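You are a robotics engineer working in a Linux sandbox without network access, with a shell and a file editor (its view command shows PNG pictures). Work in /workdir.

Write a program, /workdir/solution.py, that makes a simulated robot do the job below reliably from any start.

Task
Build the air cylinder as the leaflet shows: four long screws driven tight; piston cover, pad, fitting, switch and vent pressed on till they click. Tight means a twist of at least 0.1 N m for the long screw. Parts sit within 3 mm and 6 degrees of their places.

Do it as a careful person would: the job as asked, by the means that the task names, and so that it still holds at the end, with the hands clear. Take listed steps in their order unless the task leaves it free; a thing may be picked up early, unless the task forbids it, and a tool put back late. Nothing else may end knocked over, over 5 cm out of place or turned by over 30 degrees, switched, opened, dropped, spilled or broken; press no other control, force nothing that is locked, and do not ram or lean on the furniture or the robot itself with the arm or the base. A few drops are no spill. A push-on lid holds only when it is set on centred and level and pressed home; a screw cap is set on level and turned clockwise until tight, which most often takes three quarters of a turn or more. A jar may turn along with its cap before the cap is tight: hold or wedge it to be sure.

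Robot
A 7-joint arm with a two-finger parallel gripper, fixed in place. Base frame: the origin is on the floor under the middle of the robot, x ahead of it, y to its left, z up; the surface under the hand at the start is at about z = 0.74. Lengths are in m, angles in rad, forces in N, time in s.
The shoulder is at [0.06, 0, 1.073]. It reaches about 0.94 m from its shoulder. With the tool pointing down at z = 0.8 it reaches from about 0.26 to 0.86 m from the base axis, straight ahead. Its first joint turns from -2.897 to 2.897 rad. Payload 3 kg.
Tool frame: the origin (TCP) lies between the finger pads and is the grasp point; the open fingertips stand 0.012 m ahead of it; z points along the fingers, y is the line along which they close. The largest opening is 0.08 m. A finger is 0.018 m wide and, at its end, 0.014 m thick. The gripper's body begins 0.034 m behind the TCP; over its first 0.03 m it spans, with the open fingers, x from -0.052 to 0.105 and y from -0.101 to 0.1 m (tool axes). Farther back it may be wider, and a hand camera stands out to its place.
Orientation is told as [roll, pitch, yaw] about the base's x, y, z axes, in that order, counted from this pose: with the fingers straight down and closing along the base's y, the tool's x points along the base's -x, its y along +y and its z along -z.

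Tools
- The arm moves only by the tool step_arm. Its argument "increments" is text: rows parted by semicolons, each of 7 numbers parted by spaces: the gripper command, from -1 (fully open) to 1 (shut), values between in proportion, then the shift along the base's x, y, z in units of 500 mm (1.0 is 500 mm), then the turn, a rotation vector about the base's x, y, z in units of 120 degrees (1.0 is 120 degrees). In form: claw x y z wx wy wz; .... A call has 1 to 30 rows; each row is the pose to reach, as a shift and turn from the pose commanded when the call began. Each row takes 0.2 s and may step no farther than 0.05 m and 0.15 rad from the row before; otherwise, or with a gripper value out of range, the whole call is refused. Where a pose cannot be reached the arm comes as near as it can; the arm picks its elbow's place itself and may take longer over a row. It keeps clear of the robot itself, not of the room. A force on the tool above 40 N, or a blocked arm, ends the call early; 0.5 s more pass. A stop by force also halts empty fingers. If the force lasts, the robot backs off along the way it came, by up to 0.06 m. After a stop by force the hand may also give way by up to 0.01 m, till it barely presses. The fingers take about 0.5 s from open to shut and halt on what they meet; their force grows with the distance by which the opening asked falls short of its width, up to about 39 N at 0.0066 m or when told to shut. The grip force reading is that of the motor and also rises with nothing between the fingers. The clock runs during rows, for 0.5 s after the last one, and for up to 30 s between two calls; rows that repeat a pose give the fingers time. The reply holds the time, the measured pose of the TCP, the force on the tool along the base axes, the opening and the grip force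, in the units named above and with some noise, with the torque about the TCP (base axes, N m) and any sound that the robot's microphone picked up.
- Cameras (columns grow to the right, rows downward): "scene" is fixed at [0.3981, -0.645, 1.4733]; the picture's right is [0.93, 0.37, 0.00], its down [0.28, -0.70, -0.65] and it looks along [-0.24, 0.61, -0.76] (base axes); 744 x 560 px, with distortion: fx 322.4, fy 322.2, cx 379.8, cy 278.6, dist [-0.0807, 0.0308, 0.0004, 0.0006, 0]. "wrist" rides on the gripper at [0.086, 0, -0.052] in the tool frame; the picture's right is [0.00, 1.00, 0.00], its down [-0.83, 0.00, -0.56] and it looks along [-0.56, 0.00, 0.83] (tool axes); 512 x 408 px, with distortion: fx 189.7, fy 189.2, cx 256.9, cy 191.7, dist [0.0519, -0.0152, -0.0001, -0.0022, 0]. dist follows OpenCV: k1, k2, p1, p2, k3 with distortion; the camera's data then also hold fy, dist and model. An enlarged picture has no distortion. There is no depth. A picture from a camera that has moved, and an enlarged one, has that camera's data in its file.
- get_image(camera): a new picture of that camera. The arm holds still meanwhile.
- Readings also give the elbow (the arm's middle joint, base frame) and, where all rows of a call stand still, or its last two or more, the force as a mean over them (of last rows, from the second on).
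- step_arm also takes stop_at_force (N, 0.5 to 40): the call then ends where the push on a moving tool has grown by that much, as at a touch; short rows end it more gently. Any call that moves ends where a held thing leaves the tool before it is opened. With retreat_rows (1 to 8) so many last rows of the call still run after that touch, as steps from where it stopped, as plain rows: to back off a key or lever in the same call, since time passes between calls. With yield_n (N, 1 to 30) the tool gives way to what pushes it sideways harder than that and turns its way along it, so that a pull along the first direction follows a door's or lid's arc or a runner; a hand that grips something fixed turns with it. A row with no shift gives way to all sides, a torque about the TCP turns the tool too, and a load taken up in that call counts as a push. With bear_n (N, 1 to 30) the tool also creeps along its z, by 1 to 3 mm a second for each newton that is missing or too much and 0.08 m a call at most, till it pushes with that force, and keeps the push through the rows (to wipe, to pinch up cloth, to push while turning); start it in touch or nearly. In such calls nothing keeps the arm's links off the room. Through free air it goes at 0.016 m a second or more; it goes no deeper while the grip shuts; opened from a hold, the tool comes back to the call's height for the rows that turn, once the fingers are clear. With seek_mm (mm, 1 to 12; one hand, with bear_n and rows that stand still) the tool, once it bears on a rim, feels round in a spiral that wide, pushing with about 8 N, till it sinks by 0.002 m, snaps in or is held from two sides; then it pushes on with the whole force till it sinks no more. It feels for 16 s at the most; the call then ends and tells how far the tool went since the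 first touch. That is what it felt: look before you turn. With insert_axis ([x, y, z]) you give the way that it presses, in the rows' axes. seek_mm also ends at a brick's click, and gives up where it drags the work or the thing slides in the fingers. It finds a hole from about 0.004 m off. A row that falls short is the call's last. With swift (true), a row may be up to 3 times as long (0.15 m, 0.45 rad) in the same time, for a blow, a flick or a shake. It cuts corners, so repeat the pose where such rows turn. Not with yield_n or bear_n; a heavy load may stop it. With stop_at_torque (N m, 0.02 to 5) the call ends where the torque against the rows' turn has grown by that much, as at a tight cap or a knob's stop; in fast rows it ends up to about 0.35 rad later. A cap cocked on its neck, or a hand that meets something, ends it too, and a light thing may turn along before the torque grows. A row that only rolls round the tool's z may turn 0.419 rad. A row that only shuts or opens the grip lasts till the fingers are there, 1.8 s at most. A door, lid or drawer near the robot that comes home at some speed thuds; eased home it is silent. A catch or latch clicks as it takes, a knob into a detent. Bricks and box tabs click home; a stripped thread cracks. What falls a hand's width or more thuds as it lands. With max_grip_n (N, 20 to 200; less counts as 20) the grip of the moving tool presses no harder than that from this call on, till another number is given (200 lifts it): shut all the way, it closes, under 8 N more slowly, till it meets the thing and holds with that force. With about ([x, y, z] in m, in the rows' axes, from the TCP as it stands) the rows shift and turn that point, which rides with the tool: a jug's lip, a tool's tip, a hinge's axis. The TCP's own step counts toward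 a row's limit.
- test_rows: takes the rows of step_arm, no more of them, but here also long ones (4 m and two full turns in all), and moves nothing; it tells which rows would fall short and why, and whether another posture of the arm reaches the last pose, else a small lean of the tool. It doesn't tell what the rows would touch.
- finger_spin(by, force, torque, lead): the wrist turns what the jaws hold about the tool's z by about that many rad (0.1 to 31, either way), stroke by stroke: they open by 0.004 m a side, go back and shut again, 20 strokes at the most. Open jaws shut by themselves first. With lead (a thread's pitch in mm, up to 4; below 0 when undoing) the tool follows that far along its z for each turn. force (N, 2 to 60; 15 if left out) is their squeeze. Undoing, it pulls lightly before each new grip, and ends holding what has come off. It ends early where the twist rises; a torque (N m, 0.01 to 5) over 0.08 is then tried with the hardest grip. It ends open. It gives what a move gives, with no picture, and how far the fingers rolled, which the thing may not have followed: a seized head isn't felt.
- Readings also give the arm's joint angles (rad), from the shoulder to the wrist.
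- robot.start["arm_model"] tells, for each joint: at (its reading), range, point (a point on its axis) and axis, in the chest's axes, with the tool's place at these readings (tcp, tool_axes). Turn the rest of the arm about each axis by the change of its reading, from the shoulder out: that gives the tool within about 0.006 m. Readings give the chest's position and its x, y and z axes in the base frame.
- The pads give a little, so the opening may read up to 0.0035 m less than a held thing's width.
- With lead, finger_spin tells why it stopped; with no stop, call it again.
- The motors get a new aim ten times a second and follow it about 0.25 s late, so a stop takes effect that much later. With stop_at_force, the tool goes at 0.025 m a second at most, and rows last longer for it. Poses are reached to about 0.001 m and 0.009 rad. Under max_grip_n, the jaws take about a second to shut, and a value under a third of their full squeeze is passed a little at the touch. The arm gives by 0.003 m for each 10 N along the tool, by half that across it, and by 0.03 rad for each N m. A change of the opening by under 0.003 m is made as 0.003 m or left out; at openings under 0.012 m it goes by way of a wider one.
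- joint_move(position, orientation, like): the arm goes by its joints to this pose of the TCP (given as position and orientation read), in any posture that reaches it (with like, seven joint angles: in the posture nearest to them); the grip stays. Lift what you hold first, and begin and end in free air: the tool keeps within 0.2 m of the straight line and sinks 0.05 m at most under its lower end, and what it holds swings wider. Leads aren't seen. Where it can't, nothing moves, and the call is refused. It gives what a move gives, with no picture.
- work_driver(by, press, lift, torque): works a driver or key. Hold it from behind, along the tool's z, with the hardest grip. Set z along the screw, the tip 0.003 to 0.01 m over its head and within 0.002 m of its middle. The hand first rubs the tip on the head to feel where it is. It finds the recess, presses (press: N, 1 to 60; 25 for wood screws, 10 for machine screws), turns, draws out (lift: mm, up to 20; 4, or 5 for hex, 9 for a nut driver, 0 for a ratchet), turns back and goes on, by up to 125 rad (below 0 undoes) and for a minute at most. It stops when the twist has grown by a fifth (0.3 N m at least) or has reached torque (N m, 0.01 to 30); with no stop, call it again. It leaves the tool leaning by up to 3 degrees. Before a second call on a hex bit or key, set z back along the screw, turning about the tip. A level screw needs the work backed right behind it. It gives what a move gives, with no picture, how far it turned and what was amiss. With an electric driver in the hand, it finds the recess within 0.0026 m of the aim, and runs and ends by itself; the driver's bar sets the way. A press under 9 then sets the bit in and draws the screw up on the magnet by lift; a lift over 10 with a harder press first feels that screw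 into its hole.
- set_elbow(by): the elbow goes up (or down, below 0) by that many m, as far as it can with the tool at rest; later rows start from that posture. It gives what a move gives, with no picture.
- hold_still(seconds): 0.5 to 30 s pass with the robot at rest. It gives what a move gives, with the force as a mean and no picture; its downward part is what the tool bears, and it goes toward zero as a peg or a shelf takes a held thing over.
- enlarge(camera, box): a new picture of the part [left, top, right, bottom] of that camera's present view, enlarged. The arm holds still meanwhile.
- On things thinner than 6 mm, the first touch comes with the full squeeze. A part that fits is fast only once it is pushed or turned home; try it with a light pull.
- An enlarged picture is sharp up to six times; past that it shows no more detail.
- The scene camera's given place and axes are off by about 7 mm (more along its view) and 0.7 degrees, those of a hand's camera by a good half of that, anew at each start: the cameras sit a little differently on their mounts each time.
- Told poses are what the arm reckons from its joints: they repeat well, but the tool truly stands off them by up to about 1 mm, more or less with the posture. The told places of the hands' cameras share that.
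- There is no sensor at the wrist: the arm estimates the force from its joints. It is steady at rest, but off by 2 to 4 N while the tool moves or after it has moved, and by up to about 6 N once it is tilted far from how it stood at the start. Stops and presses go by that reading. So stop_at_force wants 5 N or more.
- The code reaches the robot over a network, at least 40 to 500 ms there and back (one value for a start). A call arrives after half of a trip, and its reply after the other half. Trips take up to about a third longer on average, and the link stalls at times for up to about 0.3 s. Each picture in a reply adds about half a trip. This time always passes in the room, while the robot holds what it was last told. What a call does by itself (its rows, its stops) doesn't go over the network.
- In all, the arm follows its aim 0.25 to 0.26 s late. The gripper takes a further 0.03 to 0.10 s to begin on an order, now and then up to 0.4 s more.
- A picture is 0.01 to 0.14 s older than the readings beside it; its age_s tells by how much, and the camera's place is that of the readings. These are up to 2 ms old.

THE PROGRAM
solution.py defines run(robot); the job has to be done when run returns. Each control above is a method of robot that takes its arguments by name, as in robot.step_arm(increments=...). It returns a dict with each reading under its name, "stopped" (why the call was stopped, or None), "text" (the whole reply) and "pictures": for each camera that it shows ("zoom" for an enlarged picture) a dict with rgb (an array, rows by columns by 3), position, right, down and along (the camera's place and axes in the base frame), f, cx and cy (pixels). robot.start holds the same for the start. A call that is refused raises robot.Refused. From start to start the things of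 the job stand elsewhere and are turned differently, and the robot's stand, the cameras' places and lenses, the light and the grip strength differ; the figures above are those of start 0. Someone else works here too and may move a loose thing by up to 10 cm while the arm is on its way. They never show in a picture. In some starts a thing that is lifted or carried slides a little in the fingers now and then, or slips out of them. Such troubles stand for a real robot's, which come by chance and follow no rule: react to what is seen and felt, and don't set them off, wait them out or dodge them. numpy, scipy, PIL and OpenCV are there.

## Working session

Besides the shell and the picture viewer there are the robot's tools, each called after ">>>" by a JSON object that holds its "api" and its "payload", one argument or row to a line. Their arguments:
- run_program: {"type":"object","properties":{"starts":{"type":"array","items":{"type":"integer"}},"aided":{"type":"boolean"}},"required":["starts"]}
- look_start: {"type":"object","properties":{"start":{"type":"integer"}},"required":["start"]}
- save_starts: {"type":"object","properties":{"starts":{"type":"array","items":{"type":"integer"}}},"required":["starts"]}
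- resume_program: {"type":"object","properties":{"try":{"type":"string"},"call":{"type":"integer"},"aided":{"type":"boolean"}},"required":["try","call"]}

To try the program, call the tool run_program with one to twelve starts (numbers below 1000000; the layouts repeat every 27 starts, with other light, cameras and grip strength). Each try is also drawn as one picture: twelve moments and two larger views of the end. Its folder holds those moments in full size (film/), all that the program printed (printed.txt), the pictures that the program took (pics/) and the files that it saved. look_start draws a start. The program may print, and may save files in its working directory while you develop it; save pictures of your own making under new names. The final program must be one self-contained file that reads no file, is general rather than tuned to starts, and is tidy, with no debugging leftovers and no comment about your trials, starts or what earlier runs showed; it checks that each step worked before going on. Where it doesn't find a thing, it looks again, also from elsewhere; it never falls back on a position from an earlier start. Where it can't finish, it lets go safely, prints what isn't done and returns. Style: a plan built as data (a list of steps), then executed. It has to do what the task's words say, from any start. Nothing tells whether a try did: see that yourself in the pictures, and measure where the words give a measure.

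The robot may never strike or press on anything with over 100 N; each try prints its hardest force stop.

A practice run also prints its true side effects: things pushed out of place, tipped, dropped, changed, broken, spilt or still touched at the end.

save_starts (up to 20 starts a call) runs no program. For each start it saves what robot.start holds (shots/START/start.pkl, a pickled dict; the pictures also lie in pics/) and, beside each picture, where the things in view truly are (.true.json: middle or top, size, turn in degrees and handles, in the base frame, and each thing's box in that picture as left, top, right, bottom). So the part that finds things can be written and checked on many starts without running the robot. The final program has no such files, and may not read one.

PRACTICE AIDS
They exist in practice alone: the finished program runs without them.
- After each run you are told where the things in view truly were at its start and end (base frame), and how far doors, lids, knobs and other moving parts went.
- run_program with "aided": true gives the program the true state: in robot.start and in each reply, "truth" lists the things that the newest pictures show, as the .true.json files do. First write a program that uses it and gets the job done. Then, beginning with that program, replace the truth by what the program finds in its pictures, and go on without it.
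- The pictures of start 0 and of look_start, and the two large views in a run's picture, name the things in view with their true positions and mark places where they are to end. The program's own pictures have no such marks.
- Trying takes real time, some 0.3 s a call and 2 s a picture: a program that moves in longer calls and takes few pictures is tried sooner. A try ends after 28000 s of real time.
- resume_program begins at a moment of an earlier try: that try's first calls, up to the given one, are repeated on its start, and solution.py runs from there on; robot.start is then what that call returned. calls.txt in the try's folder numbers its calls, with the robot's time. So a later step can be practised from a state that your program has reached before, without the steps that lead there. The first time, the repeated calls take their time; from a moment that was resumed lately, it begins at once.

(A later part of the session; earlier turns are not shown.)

>>> {"api": "run_program", "payload": {
  "starts": [149,153,157,139,163,168,170,173,175,185,186,187]
}}

```text
start 149: the program ran to its end; ended at 830 s after 513 calls; force stops 0; side effects: none; picture: runs/034_start149/film.png
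truly, at the start (base frame, m): piston rod middle [0.203, 0.438, 0.826], turned 27.0 degrees; piston seal middle [0.463, 0.239, 0.744], turned 120.0 degrees; magnet ring middle [0.399, 0.206, 0.744], turned -163.0 degrees; piston seal middle [0.524, 0.49, 0.744], turned -46.0 degrees; return spring middle [0.469, 0.567, 0.76], turned -111.0 degrees; bumper ring middle [0.407, 0.403, 0.744], turned 55.0 degrees; barrel gasket middle [0.306, 0.362, 0.758], turned -45.0 degrees; cylinder barrel middle [0.568, 0.433, 0.79], turned 25.0 degrees; front cap middle [0.6, 0.232, 0.756], turned -104.0 degrees; rod bush middle [0.807, -0.041, 0.751], turned 119.0 degrees; wiper ring middle [0.664, 0.346, 0.744], turned -120.0 degrees; piston cover middle [0.215, 0.437, 0.744], turned -128.0 degrees; stopper pad middle [0.794, -0.11, 0.751], turned -160.0 degrees; air fitting middle [0.385, 0.32, 0.748], turned 32.0 degrees; vent filter middle [0.358, 0.239, 0.748], turned -95.0 degrees; piston switch middle [0.356, 0.496, 0.775], turned -34.0 degrees
truly, at the end (base frame, m): barrel gasket middle [0.506, 0.322, 0.776], turned -71.0 degrees; cylinder barrel middle [0.506, 0.322, 0.828], turned 19.0 degrees; front cap middle [0.517, 0.333, 0.884], turned -45.0 degrees; rod bush middle [0.506, 0.322, 0.89], turned 143.0 degrees; wiper ring middle [0.506, 0.322, 0.905], turned -100.0 degrees; stopper pad middle [0.506, 0.322, 0.93], turned -136.0 degrees; air fitting middle [0.542, 0.285, 0.781], turned -121.0 degrees; vent filter middle [0.538, 0.354, 0.906], turned 89.0 degrees; piston switch middle [0.47, 0.357, 0.787], turned -45.0 degrees; long screw middle [0.535, 0.322, 0.833], turned -102.0 degrees; long screw middle [0.506, 0.292, 0.833], turned -35.0 degrees; long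 screw middle [0.506, 0.351, 0.833], turned -14.0 degrees; long screw middle [0.476, 0.322, 0.833], turned -101.0 degrees; leaflet middle [0.68, 0.57, 0.873], turned -51.0 degrees; electric cross screwdriver middle [0.783, 0.177, 0.899], turned -37.0 degrees; cap rest middle [0.568, 0.15, 0.746], turned -45.0 degrees
While trying to put the magnet in its place: things about the magnet are not where they were.
real 1604 s {'joint_move': [66.0, 185.0], 'enlarge': [130.0, 150.0], 'step_arm': [317.0, 767.0]} cpu 156

start 153: the program ran to its end; ended at 1094 s after 602 calls; force stops 0; side effects: none; picture: runs/034_start153/film.png
truly, at the start (base frame, m): piston rod middle [0.207, 0.455, 0.818], turned -21.0 degrees; piston seal middle [0.16, 0.562, 0.744], turned -164.0 degrees; magnet ring middle [0.398, 0.317, 0.744], turned 109.0 degrees; piston seal middle [0.193, 0.494, 0.744], turned 57.0 degrees; return spring middle [0.132, 0.62, 0.76], turned -54.0 degrees; bumper ring middle [0.23, 0.698, 0.744], turned -168.0 degrees; barrel gasket middle [0.349, 0.385, 0.758], turned -42.0 degrees; cylinder barrel middle [0.446, 0.269, 0.79], turned 136.0 degrees; front cap middle [0.637, 0.379, 0.755], turned -167.0 degrees; rod bush middle [0.629, 0.097, 0.751], turned 180.0 degrees; wiper ring middle [0.744, -0.004, 0.744], turned 145.0 degrees; piston cover middle [0.284, 0.427, 0.744], turned -141.0 degrees; stopper pad middle [0.886, 0.13, 0.751], turned 72.0 degrees; air fitting middle [0.405, 0.654, 0.748], turned 112.0 degrees; vent filter middle [0.257, 0.526, 0.748], turned 83.0 degrees; piston switch middle [0.379, 0.497, 0.775], turned -44.0 degrees
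truly, at the end (base frame, m): cylinder barrel middle [0.541, 0.357, 0.828], turned 147.0 degrees; front cap middle [0.552, 0.368, 0.884], turned -45.0 degrees; rod bush middle [0.541, 0.357, 0.89], turned -138.0 degrees; wiper ring middle [0.541, 0.357, 0.905], turned -160.0 degrees; stopper pad middle [0.541, 0.357, 0.93], turned 62.0 degrees; air fitting middle [0.578, 0.32, 0.781], turned -91.0 degrees; vent filter middle [0.574, 0.389, 0.906], turned 103.0 degrees; piston switch middle [0.506, 0.392, 0.787], turned -44.0 degrees; long screw middle [0.541, 0.327, 0.833], turned -41.0 degrees; long screw middle [0.571, 0.357, 0.833], turned -94.0 degrees; long screw middle [0.511, 0.357, 0.833], turned -108.0 degrees; long screw middle [0.541, 0.387, 0.833], turned -59.0 degrees; leaflet middle [0.756, 0.582, 0.873], turned -41.0 degrees; electric cross screwdriver middle [0.865, 0.263, 0.899], turned -39.0 degrees; cap rest middle [0.605, 0.187, 0.746], turned -45.0 degrees; gasket rest middle [0.349, 0.385, 0.748], turned -42.0 degrees
While trying to put the barrel in its place: the barrel has gone astray.
While trying to put the barrel in its place: the barrel has gone astray.
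While trying to put the wiper in its place: things about the wiper are not where they were.
real 1956 s {'joint_move': [80.0, 233.0], 'enlarge': [152.0, 196.0], 'step_arm': [369.0, 951.0]} cpu 200

start 157: the program ran to its end; ended at 1687 s after 717 calls; force stops 0; side effects: none; picture: runs/034_start157/film.png
truly, at the start (base frame, m): piston rod middle [0.472, 0.421, 0.753], turned 52.0 degrees; piston seal middle [0.522, 0.072, 0.744], turned -66.0 degrees; magnet ring middle [0.638, 0.408, 0.744], turned 121.0 degrees; piston seal middle [0.144, 0.534, 0.744], turned 127.0 degrees; return spring middle [0.242, 0.518, 0.76], turned -37.0 degrees; bumper ring middle [0.515, 0.164, 0.744], turned 20.0 degrees; barrel gasket middle [0.445, 0.218, 0.758], turned -32.0 degrees; cylinder barrel middle [0.701, 0.33, 0.79], turned 115.0 degrees; front cap middle [0.585, 0.118, 0.753], turned 123.0 degrees; rod bush middle [0.725, 0.171, 0.751], turned -159.0 degrees; wiper ring middle [0.647, -0.03, 0.744], turned 56.0 degrees; piston cover middle [0.396, 0.643, 0.744], turned -66.0 degrees; stopper pad middle [0.932, -0.115, 0.751], turned -152.0 degrees; air fitting middle [0.164, 0.561, 0.748], turned 93.0 degrees; vent filter middle [0.618, 0.371, 0.748], turned -127.0 degrees; piston switch middle [0.419, 0.379, 0.775], turned -57.0 degrees
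truly, at the end (base frame, m): piston rod middle [0.496, 0.177, 0.763], turned -42.0 degrees; bumper ring middle [0.472, 0.154, 0.755], turned -177.0 degrees; barrel gasket middle [0.576, 0.251, 0.776], turned -32.0 degrees; cylinder barrel middle [0.515, 0.194, 0.771], turned 135.0 degrees; front cap middle [0.72, 0.276, 0.752], turned -48.0 degrees; rod bush middle [0.725, 0.171, 0.751], turned -159.0 degrees; wiper ring middle [0.647, -0.03, 0.744], turned 56.0 degrees; stopper pad middle [0.932, -0.115, 0.751], turned -152.0 degrees; air fitting middle [0.613, 0.214, 0.781], turned -92.0 degrees; vent filter middle [0.61, 0.381, 0.748], turned -133.0 degrees; piston switch middle [0.541, 0.286, 0.787], turned 135.0 degrees; long screw middle [0.732, 0.065, 0.815], turned -33.0 degrees; long screw middle [0.766, 0.043, 0.815], turned -33.0 degrees; long screw middle [0.799, 0.021, 0.815], turned -33.0 degrees; long screw middle [0.832, -0.001, 0.815], turned -33.0 degrees; electric cross screwdriver middle [0.869, 0.162, 0.899], turned -66.0 degrees
While trying to put the front cap in its place: the front cap has gone astray.
While trying to put the front cap in its place: the front cap has gone astray.
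While trying to put the front cap in its place: the front cap has gone astray.
While trying to put the front cap in its place: things about the front cap are not where they were.
While trying to put the front cap in its place: the hand cannot get at the front cap.
While trying to put the front cap in its place: the hand cannot get at the front cap.
While trying to put the front cap in its place: the hand cannot get at the front cap.
While trying to put the front cap in its place: the hand cannot get at the front cap.
While trying to put the front cap in its place: the hand cannot get at the front cap.
While trying to put the front cap in its place: the hand cannot get at the front cap.
EXC Traceback (most recent call last):
  File "solution.py", line 2612, in run
    job.do(step)
    ~~~~~~^^^^^^
  File "solution.py", line 2527, in do
    raise DeadEnd(f"could not {step}")
<run_path>.DeadEnd: could not put the front cap in its place

real 4939 s {'joint_move': [93.0, 322.0], 'enlarge': [181.0, 193.0], 'step_arm': [443.0, 962.0]} cpu 2912

start 139: the program ran to its end; ended at 925 s after 542 calls; force stops 0; side effects: none; picture: runs/034_start139/film.png
truly, at the start (base frame, m): piston rod middle [0.427, 0.562, 0.818], turned 165.0 degrees; piston seal middle [0.6, 0.322, 0.744], turned 70.0 degrees; magnet ring middle [0.231, 0.431, 0.744], turned -41.0 degrees; piston seal middle [0.327, 0.818, 0.744], turned 50.0 degrees; return spring middle [0.067, 0.602, 0.76], turned -47.0 degrees; bumper ring middle [0.35, 0.72, 0.744], turned 15.0 degrees; barrel gasket middle [0.338, 0.429, 0.758], turned -22.0 degrees; cylinder barrel middle [0.642, 0.386, 0.79], turned 56.0 degrees; front cap middle [0.485, 0.201, 0.753], turned 88.0 degrees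; rod bush middle [0.672, -0.024, 0.751], turned 115.0 degrees; wiper ring middle [0.719, 0.3, 0.744], turned 67.0 degrees; piston cover middle [0.362, 0.628, 0.744], turned 48.0 degrees; stopper pad middle [0.577, 0.051, 0.751], turned -125.0 degrees; air fitting middle [0.521, 0.455, 0.748], turned 3.0 degrees; vent filter middle [0.188, 0.537, 0.748], turned 11.0 degrees; piston switch middle [0.301, 0.524, 0.775], turned -53.0 degrees
truly, at the end (base frame, m): barrel gasket middle [0.47, 0.357, 0.776], turned -34.0 degrees; cylinder barrel middle [0.471, 0.357, 0.828], turned 65.0 degrees; front cap middle [0.481, 0.368, 0.884], turned -46.0 degrees; rod bush middle [0.471, 0.357, 0.89], turned 121.0 degrees; wiper ring middle [0.471, 0.357, 0.905], turned 85.0 degrees; stopper pad middle [0.471, 0.357, 0.93], turned -115.0 degrees; air fitting middle [0.507, 0.32, 0.781], turned -120.0 degrees; vent filter middle [0.503, 0.389, 0.906], turned 107.0 degrees; piston switch middle [0.435, 0.392, 0.787], turned -45.0 degrees; long screw middle [0.5, 0.357, 0.833], turned -128.0 degrees; long screw middle [0.47, 0.327, 0.833], turned -88.0 degrees; long screw middle [0.47, 0.387, 0.833], turned 30.0 degrees; long screw middle [0.441, 0.357, 0.833], turned -63.0 degrees; electric cross screwdriver middle [0.66, 0.238, 0.899], turned -46.0 degrees; way bar (green end pushed in: it drives in; red: o middle [0.657, 0.234, 0.848], slid to 0.005 (shut -0.005, open 0.005); electric cross screwdriver shaft middle [0.66, 0.238, 0.795], turned to -9090.3 degrees (shut 0.0, open 360.0)
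truly, parts that move: way bar (green end pushed in: it drives in; red: o slides from -5 (shut) to 5 (open) mm: 5 at the start, 5 to 5 on the way, 5 at the end; electric cross screwdriver shaft turns from 0 (shut) to 360 (open) degrees: -9090.3 at the start, -9090.3 to -9090.3 on the way, -9090.3 at the end
While trying to put the seal in its place: things about the seal are not where they were.
real 1685 s {'joint_move': [72.0, 197.0], 'enlarge': [136.0, 161.0], 'step_arm': [334.0, 833.0]} cpu 164

start 163: the program ran to its end; ended at 778 s after 510 calls; force stops 0; side effects: none; picture: runs/034_start163/film.png
truly, at the start (base frame, m): piston rod middle [0.098, 0.759, 0.818], turned 143.0 degrees; piston seal middle [0.236, 0.459, 0.744], turned -65.0 degrees; magnet ring middle [0.436, 0.679, 0.744], turned -134.0 degrees; piston seal middle [-0.005, 0.74, 0.744], turned -111.0 degrees; return spring middle [0.159, 0.681, 0.76], turned 139.0 degrees; bumper ring middle [0.084, 0.669, 0.744], turned 0.0 degrees; barrel gasket middle [0.226, 0.575, 0.758], turned -71.0 degrees; cylinder barrel middle [0.553, 0.519, 0.79], turned -112.0 degrees; front cap middle [0.318, 0.408, 0.752], turned -35.0 degrees; rod bush middle [0.645, 0.203, 0.751], turned 38.0 degrees; wiper ring middle [0.366, 0.279, 0.744], turned -173.0 degrees; piston cover middle [0.151, 0.615, 0.744], turned 62.0 degrees; stopper pad middle [0.548, 0.225, 0.751], turned 2.0 degrees; air fitting middle [0.455, 0.591, 0.748], turned 137.0 degrees; vent filter middle [0.324, 0.594, 0.748], turned 127.0 degrees; piston switch middle [0.274, 0.709, 0.775], turned -75.0 degrees
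truly, at the end (base frame, m): piston rod middle [0.399, 0.499, 0.852], turned 116.0 degrees; cylinder barrel middle [0.4, 0.499, 0.828], turned -98.0 degrees; front cap middle [0.41, 0.509, 0.884], turned -45.0 degrees; rod bush middle [0.399, 0.499, 0.89], turned 41.0 degrees; wiper ring middle [0.399, 0.499, 0.905], turned -149.0 degrees; stopper pad middle [0.399, 0.499, 0.93], turned 37.0 degrees; air fitting middle [0.436, 0.462, 0.781], turned -120.0 degrees; vent filter middle [0.432, 0.531, 0.906], turned 5.0 degrees; piston switch middle [0.364, 0.534, 0.787], turned -45.0 degrees; long screw middle [0.429, 0.499, 0.833], turned -119.0 degrees; long screw middle [0.4, 0.469, 0.833], turned -34.0 degrees; long screw middle [0.4, 0.528, 0.833], turned -44.0 degrees; long screw middle [0.37, 0.499, 0.833], turned -101.0 degrees; leaflet middle [0.561, 0.761, 0.873], turned -45.0 degrees; electric cross screwdriver middle [0.731, 0.434, 0.899], turned -16.0 degrees; screw block middle [0.584, 0.376, 0.769], turned -46.0 degrees
While trying to move aside the parts that would be hard to get at: things about the bush are not where they were.
While trying to put the seal in its place: things about the seal are not where they were.
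While trying to put the seal in its place: things about the seal are not where they were.
real 1553 s {'joint_move': [74.0, 194.0], 'enlarge': [138.0, 152.0], 'step_arm': [298.0, 693.0]} cpu 168

start 168: the program ran to its end; ended at 921 s after 496 calls; force stops 0; side effects: none; picture: runs/034_start168/film.png
truly, at the start (base frame, m): piston rod middle [0.134, 0.591, 0.818], turned -13.0 degrees; piston seal middle [-0.142, 0.647, 0.744], turned 77.0 degrees; magnet ring middle [0.05, 0.455, 0.744], turned -89.0 degrees; piston seal middle [0.308, 0.42, 0.744], turned 21.0 degrees; return spring middle [0.081, 0.554, 0.76], turned 17.0 degrees; bumper ring middle [-0.129, 0.583, 0.744], turned -134.0 degrees; barrel gasket middle [0.158, 0.476, 0.758], turned -26.0 degrees; cylinder barrel middle [0.357, 0.731, 0.79], turned -130.0 degrees; front cap middle [0.426, 0.458, 0.754], turned 26.0 degrees; rod bush middle [0.711, 0.464, 0.751], turned -63.0 degrees; wiper ring middle [0.603, 0.486, 0.744], turned 76.0 degrees; piston cover middle [0.19, 0.697, 0.744], turned 141.0 degrees; stopper pad middle [0.549, 0.463, 0.751], turned -175.0 degrees; air fitting middle [0.035, 0.48, 0.748], turned 32.0 degrees; vent filter middle [-0.043, 0.577, 0.748], turned 17.0 degrees; piston switch middle [0.103, 0.664, 0.775], turned -2.0 degrees
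truly, at the end (base frame, m): barrel gasket middle [0.28, 0.585, 0.776], turned -29.0 degrees; cylinder barrel middle [0.28, 0.585, 0.828], turned -122.0 degrees; front cap middle [0.28, 0.6, 0.884], turned 0.0 degrees; rod bush middle [0.28, 0.585, 0.89], turned -44.0 degrees; stopper pad middle [0.28, 0.585, 0.93], turned -143.0 degrees; air fitting middle [0.332, 0.585, 0.781], turned -28.0 degrees; vent filter middle [0.28, 0.631, 0.906], turned 153.0 degrees; piston switch middle [0.23, 0.585, 0.787], turned 180.0 degrees; long screw middle [0.259, 0.606, 0.833], turned -12.0 degrees; long screw middle [0.259, 0.564, 0.833], turned -27.0 degrees; long screw middle [0.301, 0.564, 0.833], turned 3.0 degrees; long screw middle [0.301, 0.606, 0.833], turned -55.0 degrees; electric cross screwdriver middle [0.553, 0.714, 0.899], turned -6.0 degrees; way bar (green end pushed in: it drives in; red: o middle [0.551, 0.708, 0.849], slid to 0.005 (shut -0.005, open 0.005); leaflet middle [0.285, 0.91, 0.873], turned 0.0 degrees; gasket rest middle [0.158, 0.476, 0.748], turned -26.0 degrees
truly, parts that move: way bar (green end pushed in: it drives in; red: o slides from -5 (shut) to 5 (open) mm: 5 at the start, 5 to 5 on the way, 5 at the end
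real 1665 s {'joint_move': [64.0, 182.0], 'enlarge': [127.0, 166.0], 'step_arm': [305.0, 836.0]} cpu 153

start 170: the program ran to its end; ended at 787 s after 488 calls; force stops 0; side effects: none; picture: runs/034_start170/film.png
truly, at the start (base frame, m): piston rod middle [0.456, 0.575, 0.818], turned -148.0 degrees; piston seal middle [0.391, 0.544, 0.744], turned -60.0 degrees; magnet ring middle [0.069, 0.686, 0.744], turned -33.0 degrees; piston seal middle [0.162, 0.571, 0.744], turned -178.0 degrees; return spring middle [0.068, 0.793, 0.76], turned 65.0 degrees; bumper ring middle [0.207, 0.629, 0.744], turned -108.0 degrees; barrel gasket middle [0.301, 0.507, 0.758], turned -47.0 degrees; cylinder barrel middle [0.544, 0.53, 0.79], turned -48.0 degrees; front cap middle [0.393, 0.344, 0.752], turned 172.0 degrees; rod bush middle [0.538, 0.146, 0.751], turned -37.0 degrees; wiper ring middle [0.59, 0.445, 0.744], turned -60.0 degrees; piston cover middle [0.123, 0.724, 0.744], turned -75.0 degrees; stopper pad middle [0.731, 0.01, 0.751], turned 69.0 degrees; air fitting middle [0.246, 0.591, 0.748], turned -126.0 degrees; vent filter middle [0.192, 0.551, 0.748], turned -99.0 degrees; piston switch middle [0.364, 0.633, 0.775], turned -55.0 degrees
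truly, at the end (base frame, m): piston rod middle [0.47, 0.428, 0.852], turned -158.0 degrees; cylinder barrel middle [0.47, 0.427, 0.828], turned -51.0 degrees; front cap middle [0.481, 0.438, 0.884], turned -45.0 degrees; rod bush middle [0.47, 0.428, 0.89], turned -24.0 degrees; wiper ring middle [0.47, 0.428, 0.905], turned -56.0 degrees; stopper pad middle [0.47, 0.428, 0.93], turned 128.0 degrees; air fitting middle [0.507, 0.391, 0.781], turned -90.0 degrees; vent filter middle [0.503, 0.46, 0.906], turned -12.0 degrees; piston switch middle [0.435, 0.463, 0.787], turned -44.0 degrees; long screw middle [0.5, 0.428, 0.833], turned -128.0 degrees; long screw middle [0.47, 0.398, 0.833], turned -162.0 degrees; long screw middle [0.441, 0.428, 0.833], turned 154.0 degrees; long screw middle [0.47, 0.457, 0.833], turned -85.0 degrees; electric cross screwdriver middle [0.716, 0.278, 0.899], turned -52.0 degrees; leaflet middle [0.687, 0.645, 0.873], turned -55.0 degrees; way bar (green end pushed in: it drives in; red: o middle [0.713, 0.275, 0.848], slid to 0.005 (shut -0.005, open 0.005)
truly, parts that move: way bar (green end pushed in: it drives in; red: o slides from -5 (shut) to 5 (open) mm: 5 at the start, 5 to 5 on the way, 5 at the end
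real 1500 s {'joint_move': [61.0, 182.0], 'enlarge': [123.0, 149.0], 'step_arm': [304.0, 752.0]} cpu 141

start 173: the program ran to its end; ended at 1187 s after 589 calls; force stops 0; side effects: none; picture: runs/034_start173/film.png
truly, at the start (base frame, m): piston rod middle [0.103, 0.802, 0.818], turned -97.0 degrees; piston seal middle [-0.006, 0.666, 0.744], turned -165.0 degrees; magnet ring middle [0.223, 0.366, 0.744], turned -50.0 degrees; piston seal middle [0.129, 0.636, 0.744], turned 170.0 degrees; return spring middle [0.36, 0.651, 0.76], turned -117.0 degrees; bumper ring middle [0.037, 0.577, 0.744], turned 119.0 degrees; barrel gasket middle [0.201, 0.526, 0.758], turned -16.0 degrees; cylinder barrel middle [0.386, 0.575, 0.79], turned -145.0 degrees; front cap middle [0.365, 0.322, 0.752], turned 75.0 degrees; rod bush middle [0.28, 0.391, 0.751], turned 71.0 degrees; wiper ring middle [0.465, 0.165, 0.744], turned -60.0 degrees; piston cover middle [0.296, 0.756, 0.744], turned -128.0 degrees; stopper pad middle [0.762, 0.127, 0.751], turned -74.0 degrees; air fitting middle [0.118, 0.61, 0.75], turned 169.0 degrees; vent filter middle [0.48, 0.47, 0.748], turned -133.0 degrees; piston switch middle [0.279, 0.603, 0.775], turned -54.0 degrees
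truly, at the end (base frame, m): piston rod middle [0.4, 0.428, 0.852], turned -138.0 degrees; barrel gasket middle [0.4, 0.427, 0.776], turned -63.0 degrees; cylinder barrel middle [0.4, 0.428, 0.828], turned -161.0 degrees; front cap middle [0.41, 0.438, 0.884], turned -45.0 degrees; rod bush middle [0.4, 0.428, 0.89], turned 62.0 degrees; wiper ring middle [0.4, 0.428, 0.905], turned -80.0 degrees; stopper pad middle [0.4, 0.428, 0.93], turned -124.0 degrees; air fitting middle [0.436, 0.391, 0.781], turned 47.0 degrees; vent filter middle [0.432, 0.46, 0.906], turned -1.0 degrees; piston switch middle [0.364, 0.463, 0.787], turned -45.0 degrees; long screw middle [0.37, 0.428, 0.833], turned -102.0 degrees; long screw middle [0.4, 0.398, 0.833], turned -43.0 degrees; long screw middle [0.429, 0.428, 0.833], turned -134.0 degrees; long screw middle [0.4, 0.457, 0.833], turned -79.0 degrees; electric cross screwdriver middle [0.695, 0.325, 0.899], turned -44.0 degrees; leaflet middle [0.654, 0.634, 0.873], turned -43.0 degrees
While trying to put the fitting in its place: things about the fitting are not where they were.
While trying to put the bumper in its place: the bumper has gone astray.
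While trying to put the bumper in its place: things about the bumper are not where they were.
While trying to put the pad in its place: the pad has gone astray.
real 2102 s {'joint_move': [90.0, 277.0], 'enlarge': [158.0, 217.0], 'step_arm': [340.0, 976.0]} cpu 237

start 175: the program ran to its end; ended at 882 s after 541 calls; force stops 0; side effects: none; picture: runs/034_start175/film.png
truly, at the start (base frame, m): piston rod middle [0.293, 0.468, 0.818], turned 32.0 degrees; piston seal middle [0.537, 0.091, 0.744], turned 116.0 degrees; magnet ring middle [0.207, 0.54, 0.744], turned 31.0 degrees; piston seal middle [0.385, 0.362, 0.744], turned 58.0 degrees; return spring middle [0.219, 0.468, 0.76], turned -128.0 degrees; bumper ring middle [0.254, 0.377, 0.744], turned 121.0 degrees; barrel gasket middle [0.395, 0.245, 0.758], turned -55.0 degrees; cylinder barrel middle [0.67, 0.311, 0.79], turned -172.0 degrees; front cap middle [0.477, 0.171, 0.752], turned -130.0 degrees; rod bush middle [0.774, 0.151, 0.751], turned -40.0 degrees; wiper ring middle [0.84, -0.138, 0.744], turned 92.0 degrees; piston cover middle [0.364, 0.65, 0.744], turned -148.0 degrees; stopper pad middle [0.867, -0.214, 0.751], turned 110.0 degrees; air fitting middle [0.32, 0.594, 0.748], turned -167.0 degrees; vent filter middle [0.344, 0.448, 0.748], turned -139.0 degrees; piston switch middle [0.49, 0.425, 0.775], turned -58.0 degrees
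truly, at the end (base frame, m): barrel gasket middle [0.577, 0.251, 0.776], turned -62.0 degrees; cylinder barrel middle [0.576, 0.251, 0.828], turned -155.0 degrees; front cap middle [0.587, 0.262, 0.884], turned -45.0 degrees; rod bush middle [0.576, 0.251, 0.89], turned 108.0 degrees; wiper ring middle [0.576, 0.251, 0.905], turned 63.0 degrees; stopper pad middle [0.576, 0.251, 0.93], turned 156.0 degrees; air fitting middle [0.613, 0.214, 0.781], turned -99.0 degrees; vent filter middle [0.609, 0.283, 0.906], turned 107.0 degrees; piston switch middle [0.541, 0.286, 0.787], turned 135.0 degrees; long screw middle [0.547, 0.251, 0.833], turned -82.0 degrees; long screw middle [0.576, 0.281, 0.833], turned -33.0 degrees; long screw middle [0.576, 0.221, 0.833], turned -55.0 degrees; long screw middle [0.606, 0.251, 0.833], turned -103.0 degrees; leaflet middle [0.75, 0.461, 0.873], turned -48.0 degrees; electric cross screwdriver middle [0.832, 0.053, 0.899], turned -42.0 degrees; cap rest middle [0.64, 0.081, 0.746], turned -45.0 degrees
While trying to put the rod in its place: the rod has gone astray.
While trying to put the piston cover in its place: things about the piston cover are not where they were.
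real 1690 s {'joint_move': [74.0, 196.0], 'enlarge': [137.0, 163.0], 'step_arm': [330.0, 809.0]} cpu 177

start 185: the program ran to its end; ended at 1165 s after 537 calls; force stops 1, the hardest at 40 N; side effects: ram head on the floor; picture: runs/034_start185/film.png
truly, at the start (base frame, m): piston rod middle [0.243, 0.755, 0.818], turned -130.0 degrees; piston seal middle [0.26, 0.49, 0.744], turned -74.0 degrees; magnet ring middle [0.138, 0.576, 0.744], turned -126.0 degrees; piston seal middle [0.427, 0.591, 0.744], turned 167.0 degrees; return spring middle [0.216, 0.597, 0.76], turned 122.0 degrees; bumper ring middle [0.343, 0.724, 0.744], turned -38.0 degrees; barrel gasket middle [0.167, 0.469, 0.758], turned -45.0 degrees; cylinder barrel middle [0.263, 0.382, 0.79], turned 36.0 degrees; front cap middle [0.369, 0.283, 0.752], turned -153.0 degrees; rod bush middle [0.731, 0.094, 0.751], turned 124.0 degrees; wiper ring middle [0.535, 0.341, 0.744], turned -150.0 degrees; piston cover middle [0.102, 0.508, 0.744], turned -149.0 degrees; stopper pad middle [0.527, 0.164, 0.751], turned 76.0 degrees; air fitting middle [0.523, 0.502, 0.748], turned -63.0 degrees; vent filter middle [0.551, 0.457, 0.748], turned -48.0 degrees; piston switch middle [0.294, 0.612, 0.775], turned -45.0 degrees
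truly, at the end (base frame, m): piston rod middle [0.4, 0.428, 0.852], turned -162.0 degrees; barrel gasket middle [0.4, 0.428, 0.776], turned -77.0 degrees; cylinder barrel middle [0.4, 0.427, 0.828], turned 10.0 degrees; rod bush middle [0.731, 0.094, 0.751], turned 124.0 degrees; wiper ring middle [0.535, 0.341, 0.744], turned -150.0 degrees; stopper pad middle [0.527, 0.164, 0.751], turned 76.0 degrees; air fitting middle [0.436, 0.391, 0.781], turned -74.0 degrees; vent filter middle [0.551, 0.457, 0.748], turned -48.0 degrees; piston switch middle [0.364, 0.463, 0.787], turned -46.0 degrees; long screw middle [0.588, 0.238, 0.815], turned -44.0 degrees; long screw middle [0.617, 0.21, 0.815], turned -44.0 degrees; long screw middle [0.645, 0.182, 0.815], turned -44.0 degrees; long screw middle [0.674, 0.154, 0.815], turned -44.0 degrees; electric cross screwdriver middle [0.71, 0.294, 0.899], turned -19.0 degrees; way bar (green end pushed in: it drives in; red: o middle [0.709, 0.289, 0.848], slid to 0.005 (shut -0.005, open 0.005); cross screwdriver middle [0.79, 0.268, 0.841], turned -19.0 degrees
truly, parts that move: way bar (green end pushed in: it drives in; red: o slides from -5 (shut) to 5 (open) mm: 5 at the start, 5 to 5 on the way, 5 at the end
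While trying to put the front cap in its place: the front cap has gone astray.
While trying to put the front cap in its place: the front cap has gone astray.
While trying to put the front cap in its place: there is no clear way for the arm.
While trying to put the front cap in its place: the front cap has gone astray.
While trying to put the front cap in its place: things about the front cap are not where they were.
While trying to put the front cap in its place: the hand cannot get at the front cap.
While trying to put the front cap in its place: things about the front cap are not where they were.
While trying to put the front cap in its place: things about the front cap are not where they were.
While trying to put the front cap in its place: the hand cannot get at the front cap.
While trying to put the front cap in its place: things about the front cap are not where they were.
EXC Traceback (most recent call last):
  File "solution.py", line 2612, in run
    job.do(step)
    ~~~~~~^^^^^^
  File "solution.py", line 2527, in do
    raise DeadEnd(f"could not {step}")
<run_path>.DeadEnd: could not put the front cap in its place

real 2012 s {'joint_move': [135.0, 396.0], 'enlarge': [165.0, 194.0], 'step_arm': [237.0, 465.0]} cpu 503

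start 186: the program ran to its end; ended at 906 s after 514 calls; force stops 1, the hardest at 40 N; side effects: none; picture: runs/034_start186/film.png
truly, at the start (base frame, m): piston rod middle [0.112, 0.529, 0.818], turned 97.0 degrees; piston seal middle [0.139, 0.602, 0.744], turned 85.0 degrees; magnet ring middle [-0.002, 0.667, 0.744], turned -158.0 degrees; piston seal middle [0.533, 0.492, 0.744], turned 134.0 degrees; return spring middle [0.293, 0.814, 0.76], turned 16.0 degrees; bumper ring middle [0.381, 0.573, 0.744], turned -60.0 degrees; barrel gasket middle [0.244, 0.429, 0.758], turned -44.0 degrees; cylinder barrel middle [0.519, 0.122, 0.79], turned 15.0 degrees; front cap middle [0.589, 0.356, 0.752], turned -35.0 degrees; rod bush middle [0.39, 0.271, 0.751], turned -16.0 degrees; wiper ring middle [0.736, 0.097, 0.744], turned -73.0 degrees; piston cover middle [0.222, 0.558, 0.744], turned -11.0 degrees; stopper pad middle [0.742, 0.02, 0.751], turned 39.0 degrees; air fitting middle [0.118, 0.74, 0.748], turned -90.0 degrees; vent filter middle [0.312, 0.325, 0.748], turned 158.0 degrees; piston switch middle [0.281, 0.621, 0.775], turned -43.0 degrees
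truly, at the end (base frame, m): piston rod middle [0.399, 0.428, 0.852], turned 57.0 degrees; cylinder barrel middle [0.4, 0.428, 0.828], turned 45.0 degrees; front cap middle [0.41, 0.438, 0.884], turned -45.0 degrees; rod bush middle [0.4, 0.428, 0.89], turned -96.0 degrees; wiper ring middle [0.4, 0.428, 0.905], turned -48.0 degrees; stopper pad middle [0.399, 0.428, 0.93], turned 83.0 degrees; air fitting middle [0.436, 0.391, 0.781], turned -30.0 degrees; vent filter middle [0.432, 0.46, 0.906], turned 18.0 degrees; piston switch middle [0.364, 0.463, 0.787], turned -45.0 degrees; long screw middle [0.429, 0.428, 0.833], turned -105.0 degrees; long screw middle [0.4, 0.398, 0.833], turned -41.0 degrees; long screw middle [0.4, 0.458, 0.833], turned -27.0 degrees; long screw middle [0.37, 0.428, 0.833], turned -96.0 degrees; leaflet middle [0.552, 0.706, 0.873], turned -39.0 degrees; gasket rest middle [0.244, 0.429, 0.748], turned -44.0 degrees; electric cross screwdriver middle [0.713, 0.291, 0.899], turned -12.0 degrees
real 1668 s {'joint_move': [63.0, 187.0], 'enlarge': [129.0, 168.0], 'step_arm': [321.0, 866.0]} cpu 151

start 187: the program ran to its end; ended at 939 s after 523 calls; force stops 0; side effects: none; picture: runs/034_start187/film.png
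truly, at the start (base frame, m): piston rod middle [0.399, 0.532, 0.818], turned 46.0 degrees; piston seal middle [0.151, 0.704, 0.744], turned 82.0 degrees; magnet ring middle [0.064, 0.621, 0.744], turned 152.0 degrees; piston seal middle [0.42, 0.762, 0.744], turned 36.0 degrees; return spring middle [0.178, 0.575, 0.76], turned 50.0 degrees; bumper ring middle [0.136, 0.628, 0.744], turned 140.0 degrees; barrel gasket middle [0.277, 0.455, 0.758], turned -19.0 degrees; cylinder barrel middle [0.342, 0.375, 0.79], turned 2.0 degrees; front cap middle [0.436, 0.343, 0.755], turned -56.0 degrees; rod bush middle [0.699, 0.038, 0.751], turned 15.0 degrees; wiper ring middle [0.576, 0.215, 0.744], turned 141.0 degrees; piston cover middle [0.199, 0.497, 0.744], turned 52.0 degrees; stopper pad middle [0.611, 0.342, 0.751], turned 135.0 degrees; air fitting middle [0.227, 0.636, 0.748], turned -39.0 degrees; vent filter middle [0.115, 0.55, 0.748], turned 16.0 degrees; piston switch middle [0.337, 0.648, 0.775], turned -45.0 degrees
truly, at the end (base frame, m): piston rod middle [0.47, 0.428, 0.852], turned 34.0 degrees; cylinder barrel middle [0.47, 0.428, 0.828], turned -12.0 degrees; front cap middle [0.481, 0.438, 0.884], turned -45.0 degrees; rod bush middle [0.47, 0.428, 0.89], turned 14.0 degrees; wiper ring middle [0.47, 0.428, 0.905], turned 60.0 degrees; stopper pad middle [0.47, 0.428, 0.93], turned -122.0 degrees; air fitting middle [0.507, 0.391, 0.781], turned -75.0 degrees; vent filter middle [0.503, 0.46, 0.906], turned -18.0 degrees; piston switch middle [0.435, 0.463, 0.787], turned -45.0 degrees; long screw middle [0.441, 0.428, 0.833], turned -85.0 degrees; long screw middle [0.47, 0.398, 0.833], turned -68.0 degrees; long screw middle [0.5, 0.428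, 0.833], turned -92.0 degrees; long screw middle [0.47, 0.458, 0.833], turned 29.0 degrees; leaflet middle [0.69, 0.605, 0.873], turned -44.0 degrees; electric cross screwdriver middle [0.764, 0.281, 0.899], turned -63.0 degrees; cap rest middle [0.534, 0.258, 0.746], turned -45.0 degrees
While trying to put the piston cover in its place: the piston cover has gone astray.
real 1694 s {'joint_move': [72.0, 209.0], 'enlarge': [135.0, 174.0], 'step_arm': [315.0, 815.0]} cpu 158
```

```bash
cd /workdir; for s in 157 185; do echo == $s; awk '/STATE.*front cap in/{p=1} p' runs/034_start$s/log.txt | head -70 | cut -c1-190; done
```

```text
== 157
 413.5 == STATE 16 call 263 real 892: put the front cap in its place
 413.5 rehearsed front cap cost=[0.71 1.59]
 413.5 plan front cap cost=[0.71 1.59] fall=1.70 tilt=[-1.71 5.00]
 416.8   confirm front cap score=0.33 shift=[0.98 -0.97 -0.02]
 419.5   confirm front cap score=0.36 shift=[0.75 -0.11 0.44] #46
 423.9 grip front cap short=-0.15 opening=57.40 width=57.60
 427.4   holds fits=[0.39 0.37 0.39 0.38 0.28 0.36]
 427.4 aim support=0.39 moved=[-0.18 -0.22 3.62] turned=0.74 shift=[-0.76 -0.05 0.06] #47
 430.7    step_arm: stopped=None F=[-0.20 0.90 -2.10] heard=thud
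 430.7   holds fits=[0.24 0.24 0.33 0.30 0.06 0.27]
 430.7 aim support=0.33 moved=[-3.15 -0.32 1.68] turned=4.26 shift=[-0.46 -0.41 -0.18] #48
 433.4 lowered short=0.12 fall=1.70 force=[-0.20 1.00 -2.60]
 436.0 locate front cap score=0.15 off=[0.00 0.00 0.00] lean=0.01 yaw=0.00 shift=[-0.35 -0.60 0.02] #49
 436.0 locate front cap score=0.15 off=[0.00 0.00 0.00] lean=0.01 yaw=0.00 shift=[-0.27 -0.55 0.16] #50
 441.7 touch height=-9.18 fall=0.00 force=[-0.30 1.60 0.70]
 443.2 TROUBLE the front cap has gone astray 
 447.3   found front cap score=0.41 at=[631.59 343.37 754.31]
 447.3 rehearsed front cap cost=[1.51 1.89]
 447.3 plan front cap cost=[1.51 1.89] fall=2.00 tilt=[21.78 25.00]
 455.4   confirm front cap score=0.44 shift=[0.01 -1.40 0.00]
 457.1   confirm front cap score=0.52 shift=[-1.15 -0.02 1.99] #51
 461.5 grip front cap short=-0.10 opening=57.70 width=57.60
 471.1   holds fits=[0.43 0.41 0.40 0.42 0.26 0.31]
 471.1 aim support=0.43 moved=[-0.18 0.62 1.87] turned=0.38 shift=[0.00 0.00 0.00] #52
 473.9   holds fits=[0.45 0.46 0.41 0.42 0.35 0.35]
 473.9 aim support=0.46 moved=[-0.25 0.71 2.08] turned=0.61 shift=[-0.55 0.75 -0.06] #53
 476.4 lowered short=0.16 fall=2.00 force=[0.20 2.10 -1.70]
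 479.1 locate front cap score=0.15 off=[0.00 0.00 0.00] lean=0.01 yaw=0.00 shift=[-1.03 1.55 0.12] #54
 479.1 locate front cap score=0.15 off=[0.00 0.00 0.00] lean=0.01 yaw=0.00 shift=[-0.34 0.98 0.06] #55
 490.8 touch height=-8.58 fall=0.00 force=[-0.20 0.60 0.60]
 492.2 TROUBLE the front cap has gone astray 
 497.0   found front cap score=0.50 at=[746.38 257.64 752.41]
 497.0 making room for front cap 
 497.0 Transfer front cap cost=2.45 opening=65.60 tilt=-15.26
 531.0   confirm bush score=0.44 shift=[0.40 1.70 -0.00]
 531.0   nearby vent here=0.09 there=0.51 shift=[-8.16 10.74 0.00]
 531.0   confirm vent score=0.51 shift=[-8.16 10.74 0.00]
 531.0   confirm front cap score=0.51 shift=[-0.49 0.13 -0.06]
 534.4   confirm front cap score=0.44 shift=[-0.22 -0.83 0.09] #56
 539.5 grip front cap short=-0.61 opening=57.70 width=57.60
 553.5   confirm front cap score=0.44 shift=[0.78 -0.26 0.15]
 553.5 rehearsed front cap cost=[0.61 2.16]
 553.5 plan front cap cost=[0.61 2.16] fall=0.00 tilt=[-0.00 90.00]
 560.3   confirm front cap score=0.31 shift=[0.22 0.28 -0.06]
 562.0   confirm front cap score=0.34 shift=[-0.17 0.41 0.07] #57
 566.8 grip front cap short=0.73 opening=58.00 width=57.60
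 576.9   holds fits=[0.60 0.58 0.56 0.53 0.46 0.49]
 576.9 aim support=0.60 moved=[0.37 -0.15 0.48] turned=0.09 shift=[-0.98 -0.35 -0.09] #58
 579.9   holds fits=[0.61 0.59 0.57 0.54 0.52 0.49]
 579.9 aim support=0.61 moved=[0.35 -0.13 0.46] turned=0.12 shift=[-0.66 -0.28 -0.19] #59
 582.8 lowered short=-0.18 fall=0.00 force=[0.40 4.40 -2.50]
 585.1 locate front cap score=0.15 off=[0.00 0.00 0.00] lean=0.01 yaw=0.00 shift=[-0.38 -0.15 0.12] #60
 585.1 locate front cap score=0.15 off=[0.00 0.00 0.00] lean=0.01 yaw=0.00 shift=[-0.64 -0.54 0.01] #61
 595.8 touch height=-9.48 fall=0.00 force=[-0.40 0.30 0.00]
 597.1 TROUBLE the front cap has gone astray 
 601.2   found front cap score=0.55 at=[690.50 353.09 752.36]
 601.2 making room for front cap 
 601.2 Drag front cap cost=0.48 opening=31.68 tilt=10.00
 632.8   confirm vent score=0.45 shift=[0.06 -1.49 -0.00]
 632.8   confirm front cap score=0.51 shift=[0.99 -0.10 0.02]
 634.7   confirm front cap score=0.53 shift=[-1.61 -1.60 0.43] #62
 640.5 bearing force=[-2.40 -0.50 3.70]
 642.5 dragged front cap height=-5.98 push=5.20 force=[-2.60 2.40 4.30] went=[6.00 -35.20 -0.10]
 643.8   nearby front cap here=0.13 there=0.52 shift=[11.60 13.63 -0.56]
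 643.8   confirm front cap score=0.52 shift=[11.60 13.63 -0.56]
 643.8 making room for front cap 
 643.8 Drag front cap cost=0.47 opening=31.68 tilt=10.00
 676.6   confirm vent score=0.44 shift=[-0.32 0.25 -0.00]
 676.6   confirm front cap score=0.49 shift=[-0.48 0.62 0.14]
 678.5   confirm front cap score=0.47 shift=[0.34 -0.39 0.74] #63
== 185
 448.6 == STATE 16 call 260 real 873: put the front cap in its place
 448.6 rehearsed front cap cost=[0.76 0.09]
 448.6 plan front cap cost=[0.76 0.09] fall=2.50 tilt=[30.00 30.00]
 452.4   confirm front cap score=0.37 shift=[-0.25 -0.33 0.00]
 454.6   confirm front cap score=0.36 shift=[1.11 0.08 0.50] #47
 459.6 grip front cap short=-0.85 opening=57.60 width=57.60
 463.9    joint_move: stopped=the held thing left the tool; the commanded pose is now the  F=[-4.70 -1.10 2.80] heard=thud
 463.9 TROUBLE the front cap has gone astray 
 468.6   found front cap score=0.54 at=[330.77 316.27 752.41]
 468.6 making room for front cap 
 468.6 Transfer front cap cost=1.44 opening=71.60 tilt=35.00
 489.2   confirm front cap score=0.49 shift=[-0.11 -0.93 0.00]
 491.6   confirm front cap score=0.55 shift=[-0.84 0.31 0.43] #48
 497.1 grip front cap short=-0.04 opening=58.00 width=57.60
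 498.7    step_arm: stopped=stopped in row 4: the held thing left the tool; the commande F=[-0.10 -3.10 -0.90] 
 498.7 TROUBLE the front cap has gone astray 
 505.2   found front cap score=0.50 at=[328.87 315.82 754.02]
 505.2 making room for front cap 
 505.2 Transfer front cap cost=1.64 opening=71.60 tilt=34.48
 538.5   confirm front cap score=0.53 shift=[-0.67 -0.53 -0.01]
 540.8   confirm front cap score=0.52 shift=[0.01 0.02 -0.46] #49
 546.3 grip front cap short=1.05 opening=58.10 width=57.60
 560.6   confirm front cap score=0.41 shift=[-2.94 -1.32 1.02]
 560.6 rehearsed front cap cost=[1.22 2.46]
 560.6 plan front cap cost=[1.22 2.46] fall=0.00 tilt=[39.19 -50.00]
 569.7   nearby front cap here=0.22 there=0.59 shift=[-3.74 -2.58 1.70]
 569.7   confirm front cap score=0.59 shift=[-3.74 -2.58 1.70]
 573.0   confirm front cap score=0.43 shift=[-0.77 -0.16 0.15] #50
 578.8 grip front cap short=0.14 opening=58.00 width=57.60
 595.1   holds fits=[0.43 0.41 0.44 0.61 0.43 0.39]
 595.1 aim support=0.61 moved=[1.66 -0.08 4.70] turned=0.69 shift=[0.33 0.58 0.78] #51
 598.2   holds fits=[0.43 0.58 0.61 0.58 0.44 0.51]
 598.2 aim support=0.61 moved=[-3.30 0.04 2.45] turned=6.64 shift=[0.53 0.17 0.87] #52
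 601.8    step_arm: stopped=stopped in row 3: the force on the tool changed by as much a F=[-1.80 -1.40 -0.70] 
 603.1    step_arm: stopped=stopped in row 2: the force on the tool changed by as much a F=[-2.70 -2.00 2.80] 
 603.1 lowered short=5.30 fall=0.00 force=[-2.70 -2.00 2.80]
 605.9   holds fits=[0.47 0.73 0.71 0.68 0.53 0.74]
 605.9 aim support=0.74 moved=[-9.14 0.11 -3.16] turned=17.16 shift=[0.42 0.11 0.33] #53
 605.9 TROUBLE there is no clear way for the arm 
 617.0    joint_move: stopped=the held thing left the tool; the commanded pose is now the  F=[-4.70 -3.10 3.20] heard=thud
 617.0 TROUBLE the front cap has gone astray 
 619.2    joint_move: stopped=None F=[-0.10 -1.60 0.90] heard=thud, thud
 708.7   found front cap score=0.23 at=[677.22 211.57 787.35]
 708.7 making room for front cap 
 708.7 Transfer front cap cost=4.95 opening=63.60 tilt=2.67
 729.6   confirm long screw score=0.55 shift=[-0.22 0.09 -0.01]
 729.6   confirm long screw score=0.41 shift=[-0.07 0.11 -0.01]
 729.6   confirm long screw score=0.47 shift=[0.20 0.04 -0.00]
 729.6   nearby front cap here=0.05 there=0.13 shift=[-2.10 15.88 -35.04]
 729.6   confirm front cap score=0.05 shift=[-0.49 -0.68 -0.00] #54
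 793.2   found front cap score=0.26 at=[668.67 219.36 785.70]
 793.2 TROUBLE things about the front cap are not where they were 
 793.2 rehearsed front cap cost=NONE
 801.3   confirm long screw score=0.35 shift=[0.23 0.52 -0.17] #55
 801.3   confirm long screw score=0.37 shift=[0.04 -0.11 -0.26] #56
 801.3   confirm long screw score=0.34 shift=[-0.30 -0.56 -0.19] #57
 801.3   confirm long screw score=0.37 shift=[-0.17 -0.54 -0.24] #58
 801.3   nearby electric driver here=0.18 there=0.10 shift=[-1.65 -39.20 -0.43]
 801.3   confirm electric driver score=0.18 shift=[0.07 0.39 -0.20] #59
 801.3   nearby front cap here=0.11 there=0.15 shift=[64.29 16.84 -0.69]
 801.3   confirm front cap score=0.11 shift=[2.13 -3.64 0.19] #60
 829.6   found front cap score=0.23 at=[676.97 211.18 786.69]
 829.6 TROUBLE the hand cannot get at the front cap 
 829.6 making room for front cap 
 829.6 Transfer front cap cost=5.47 opening=63.60 tilt=5.24
 864.4   confirm long screw score=0.53 shift=[-0.33 -0.28 -0.01]
 864.4   confirm long screw score=0.38 shift=[-0.62 -0.22 -0.01]
 864.4   confirm long screw score=0.47 shift=[0.26 0.62 0.01]
 864.4   nearby front cap here=0.05 there=0.15 shift=[22.03 21.09 -32.04]
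 864.4   confirm front cap score=0.05 shift=[0.19 2.91 0.02] #61
```

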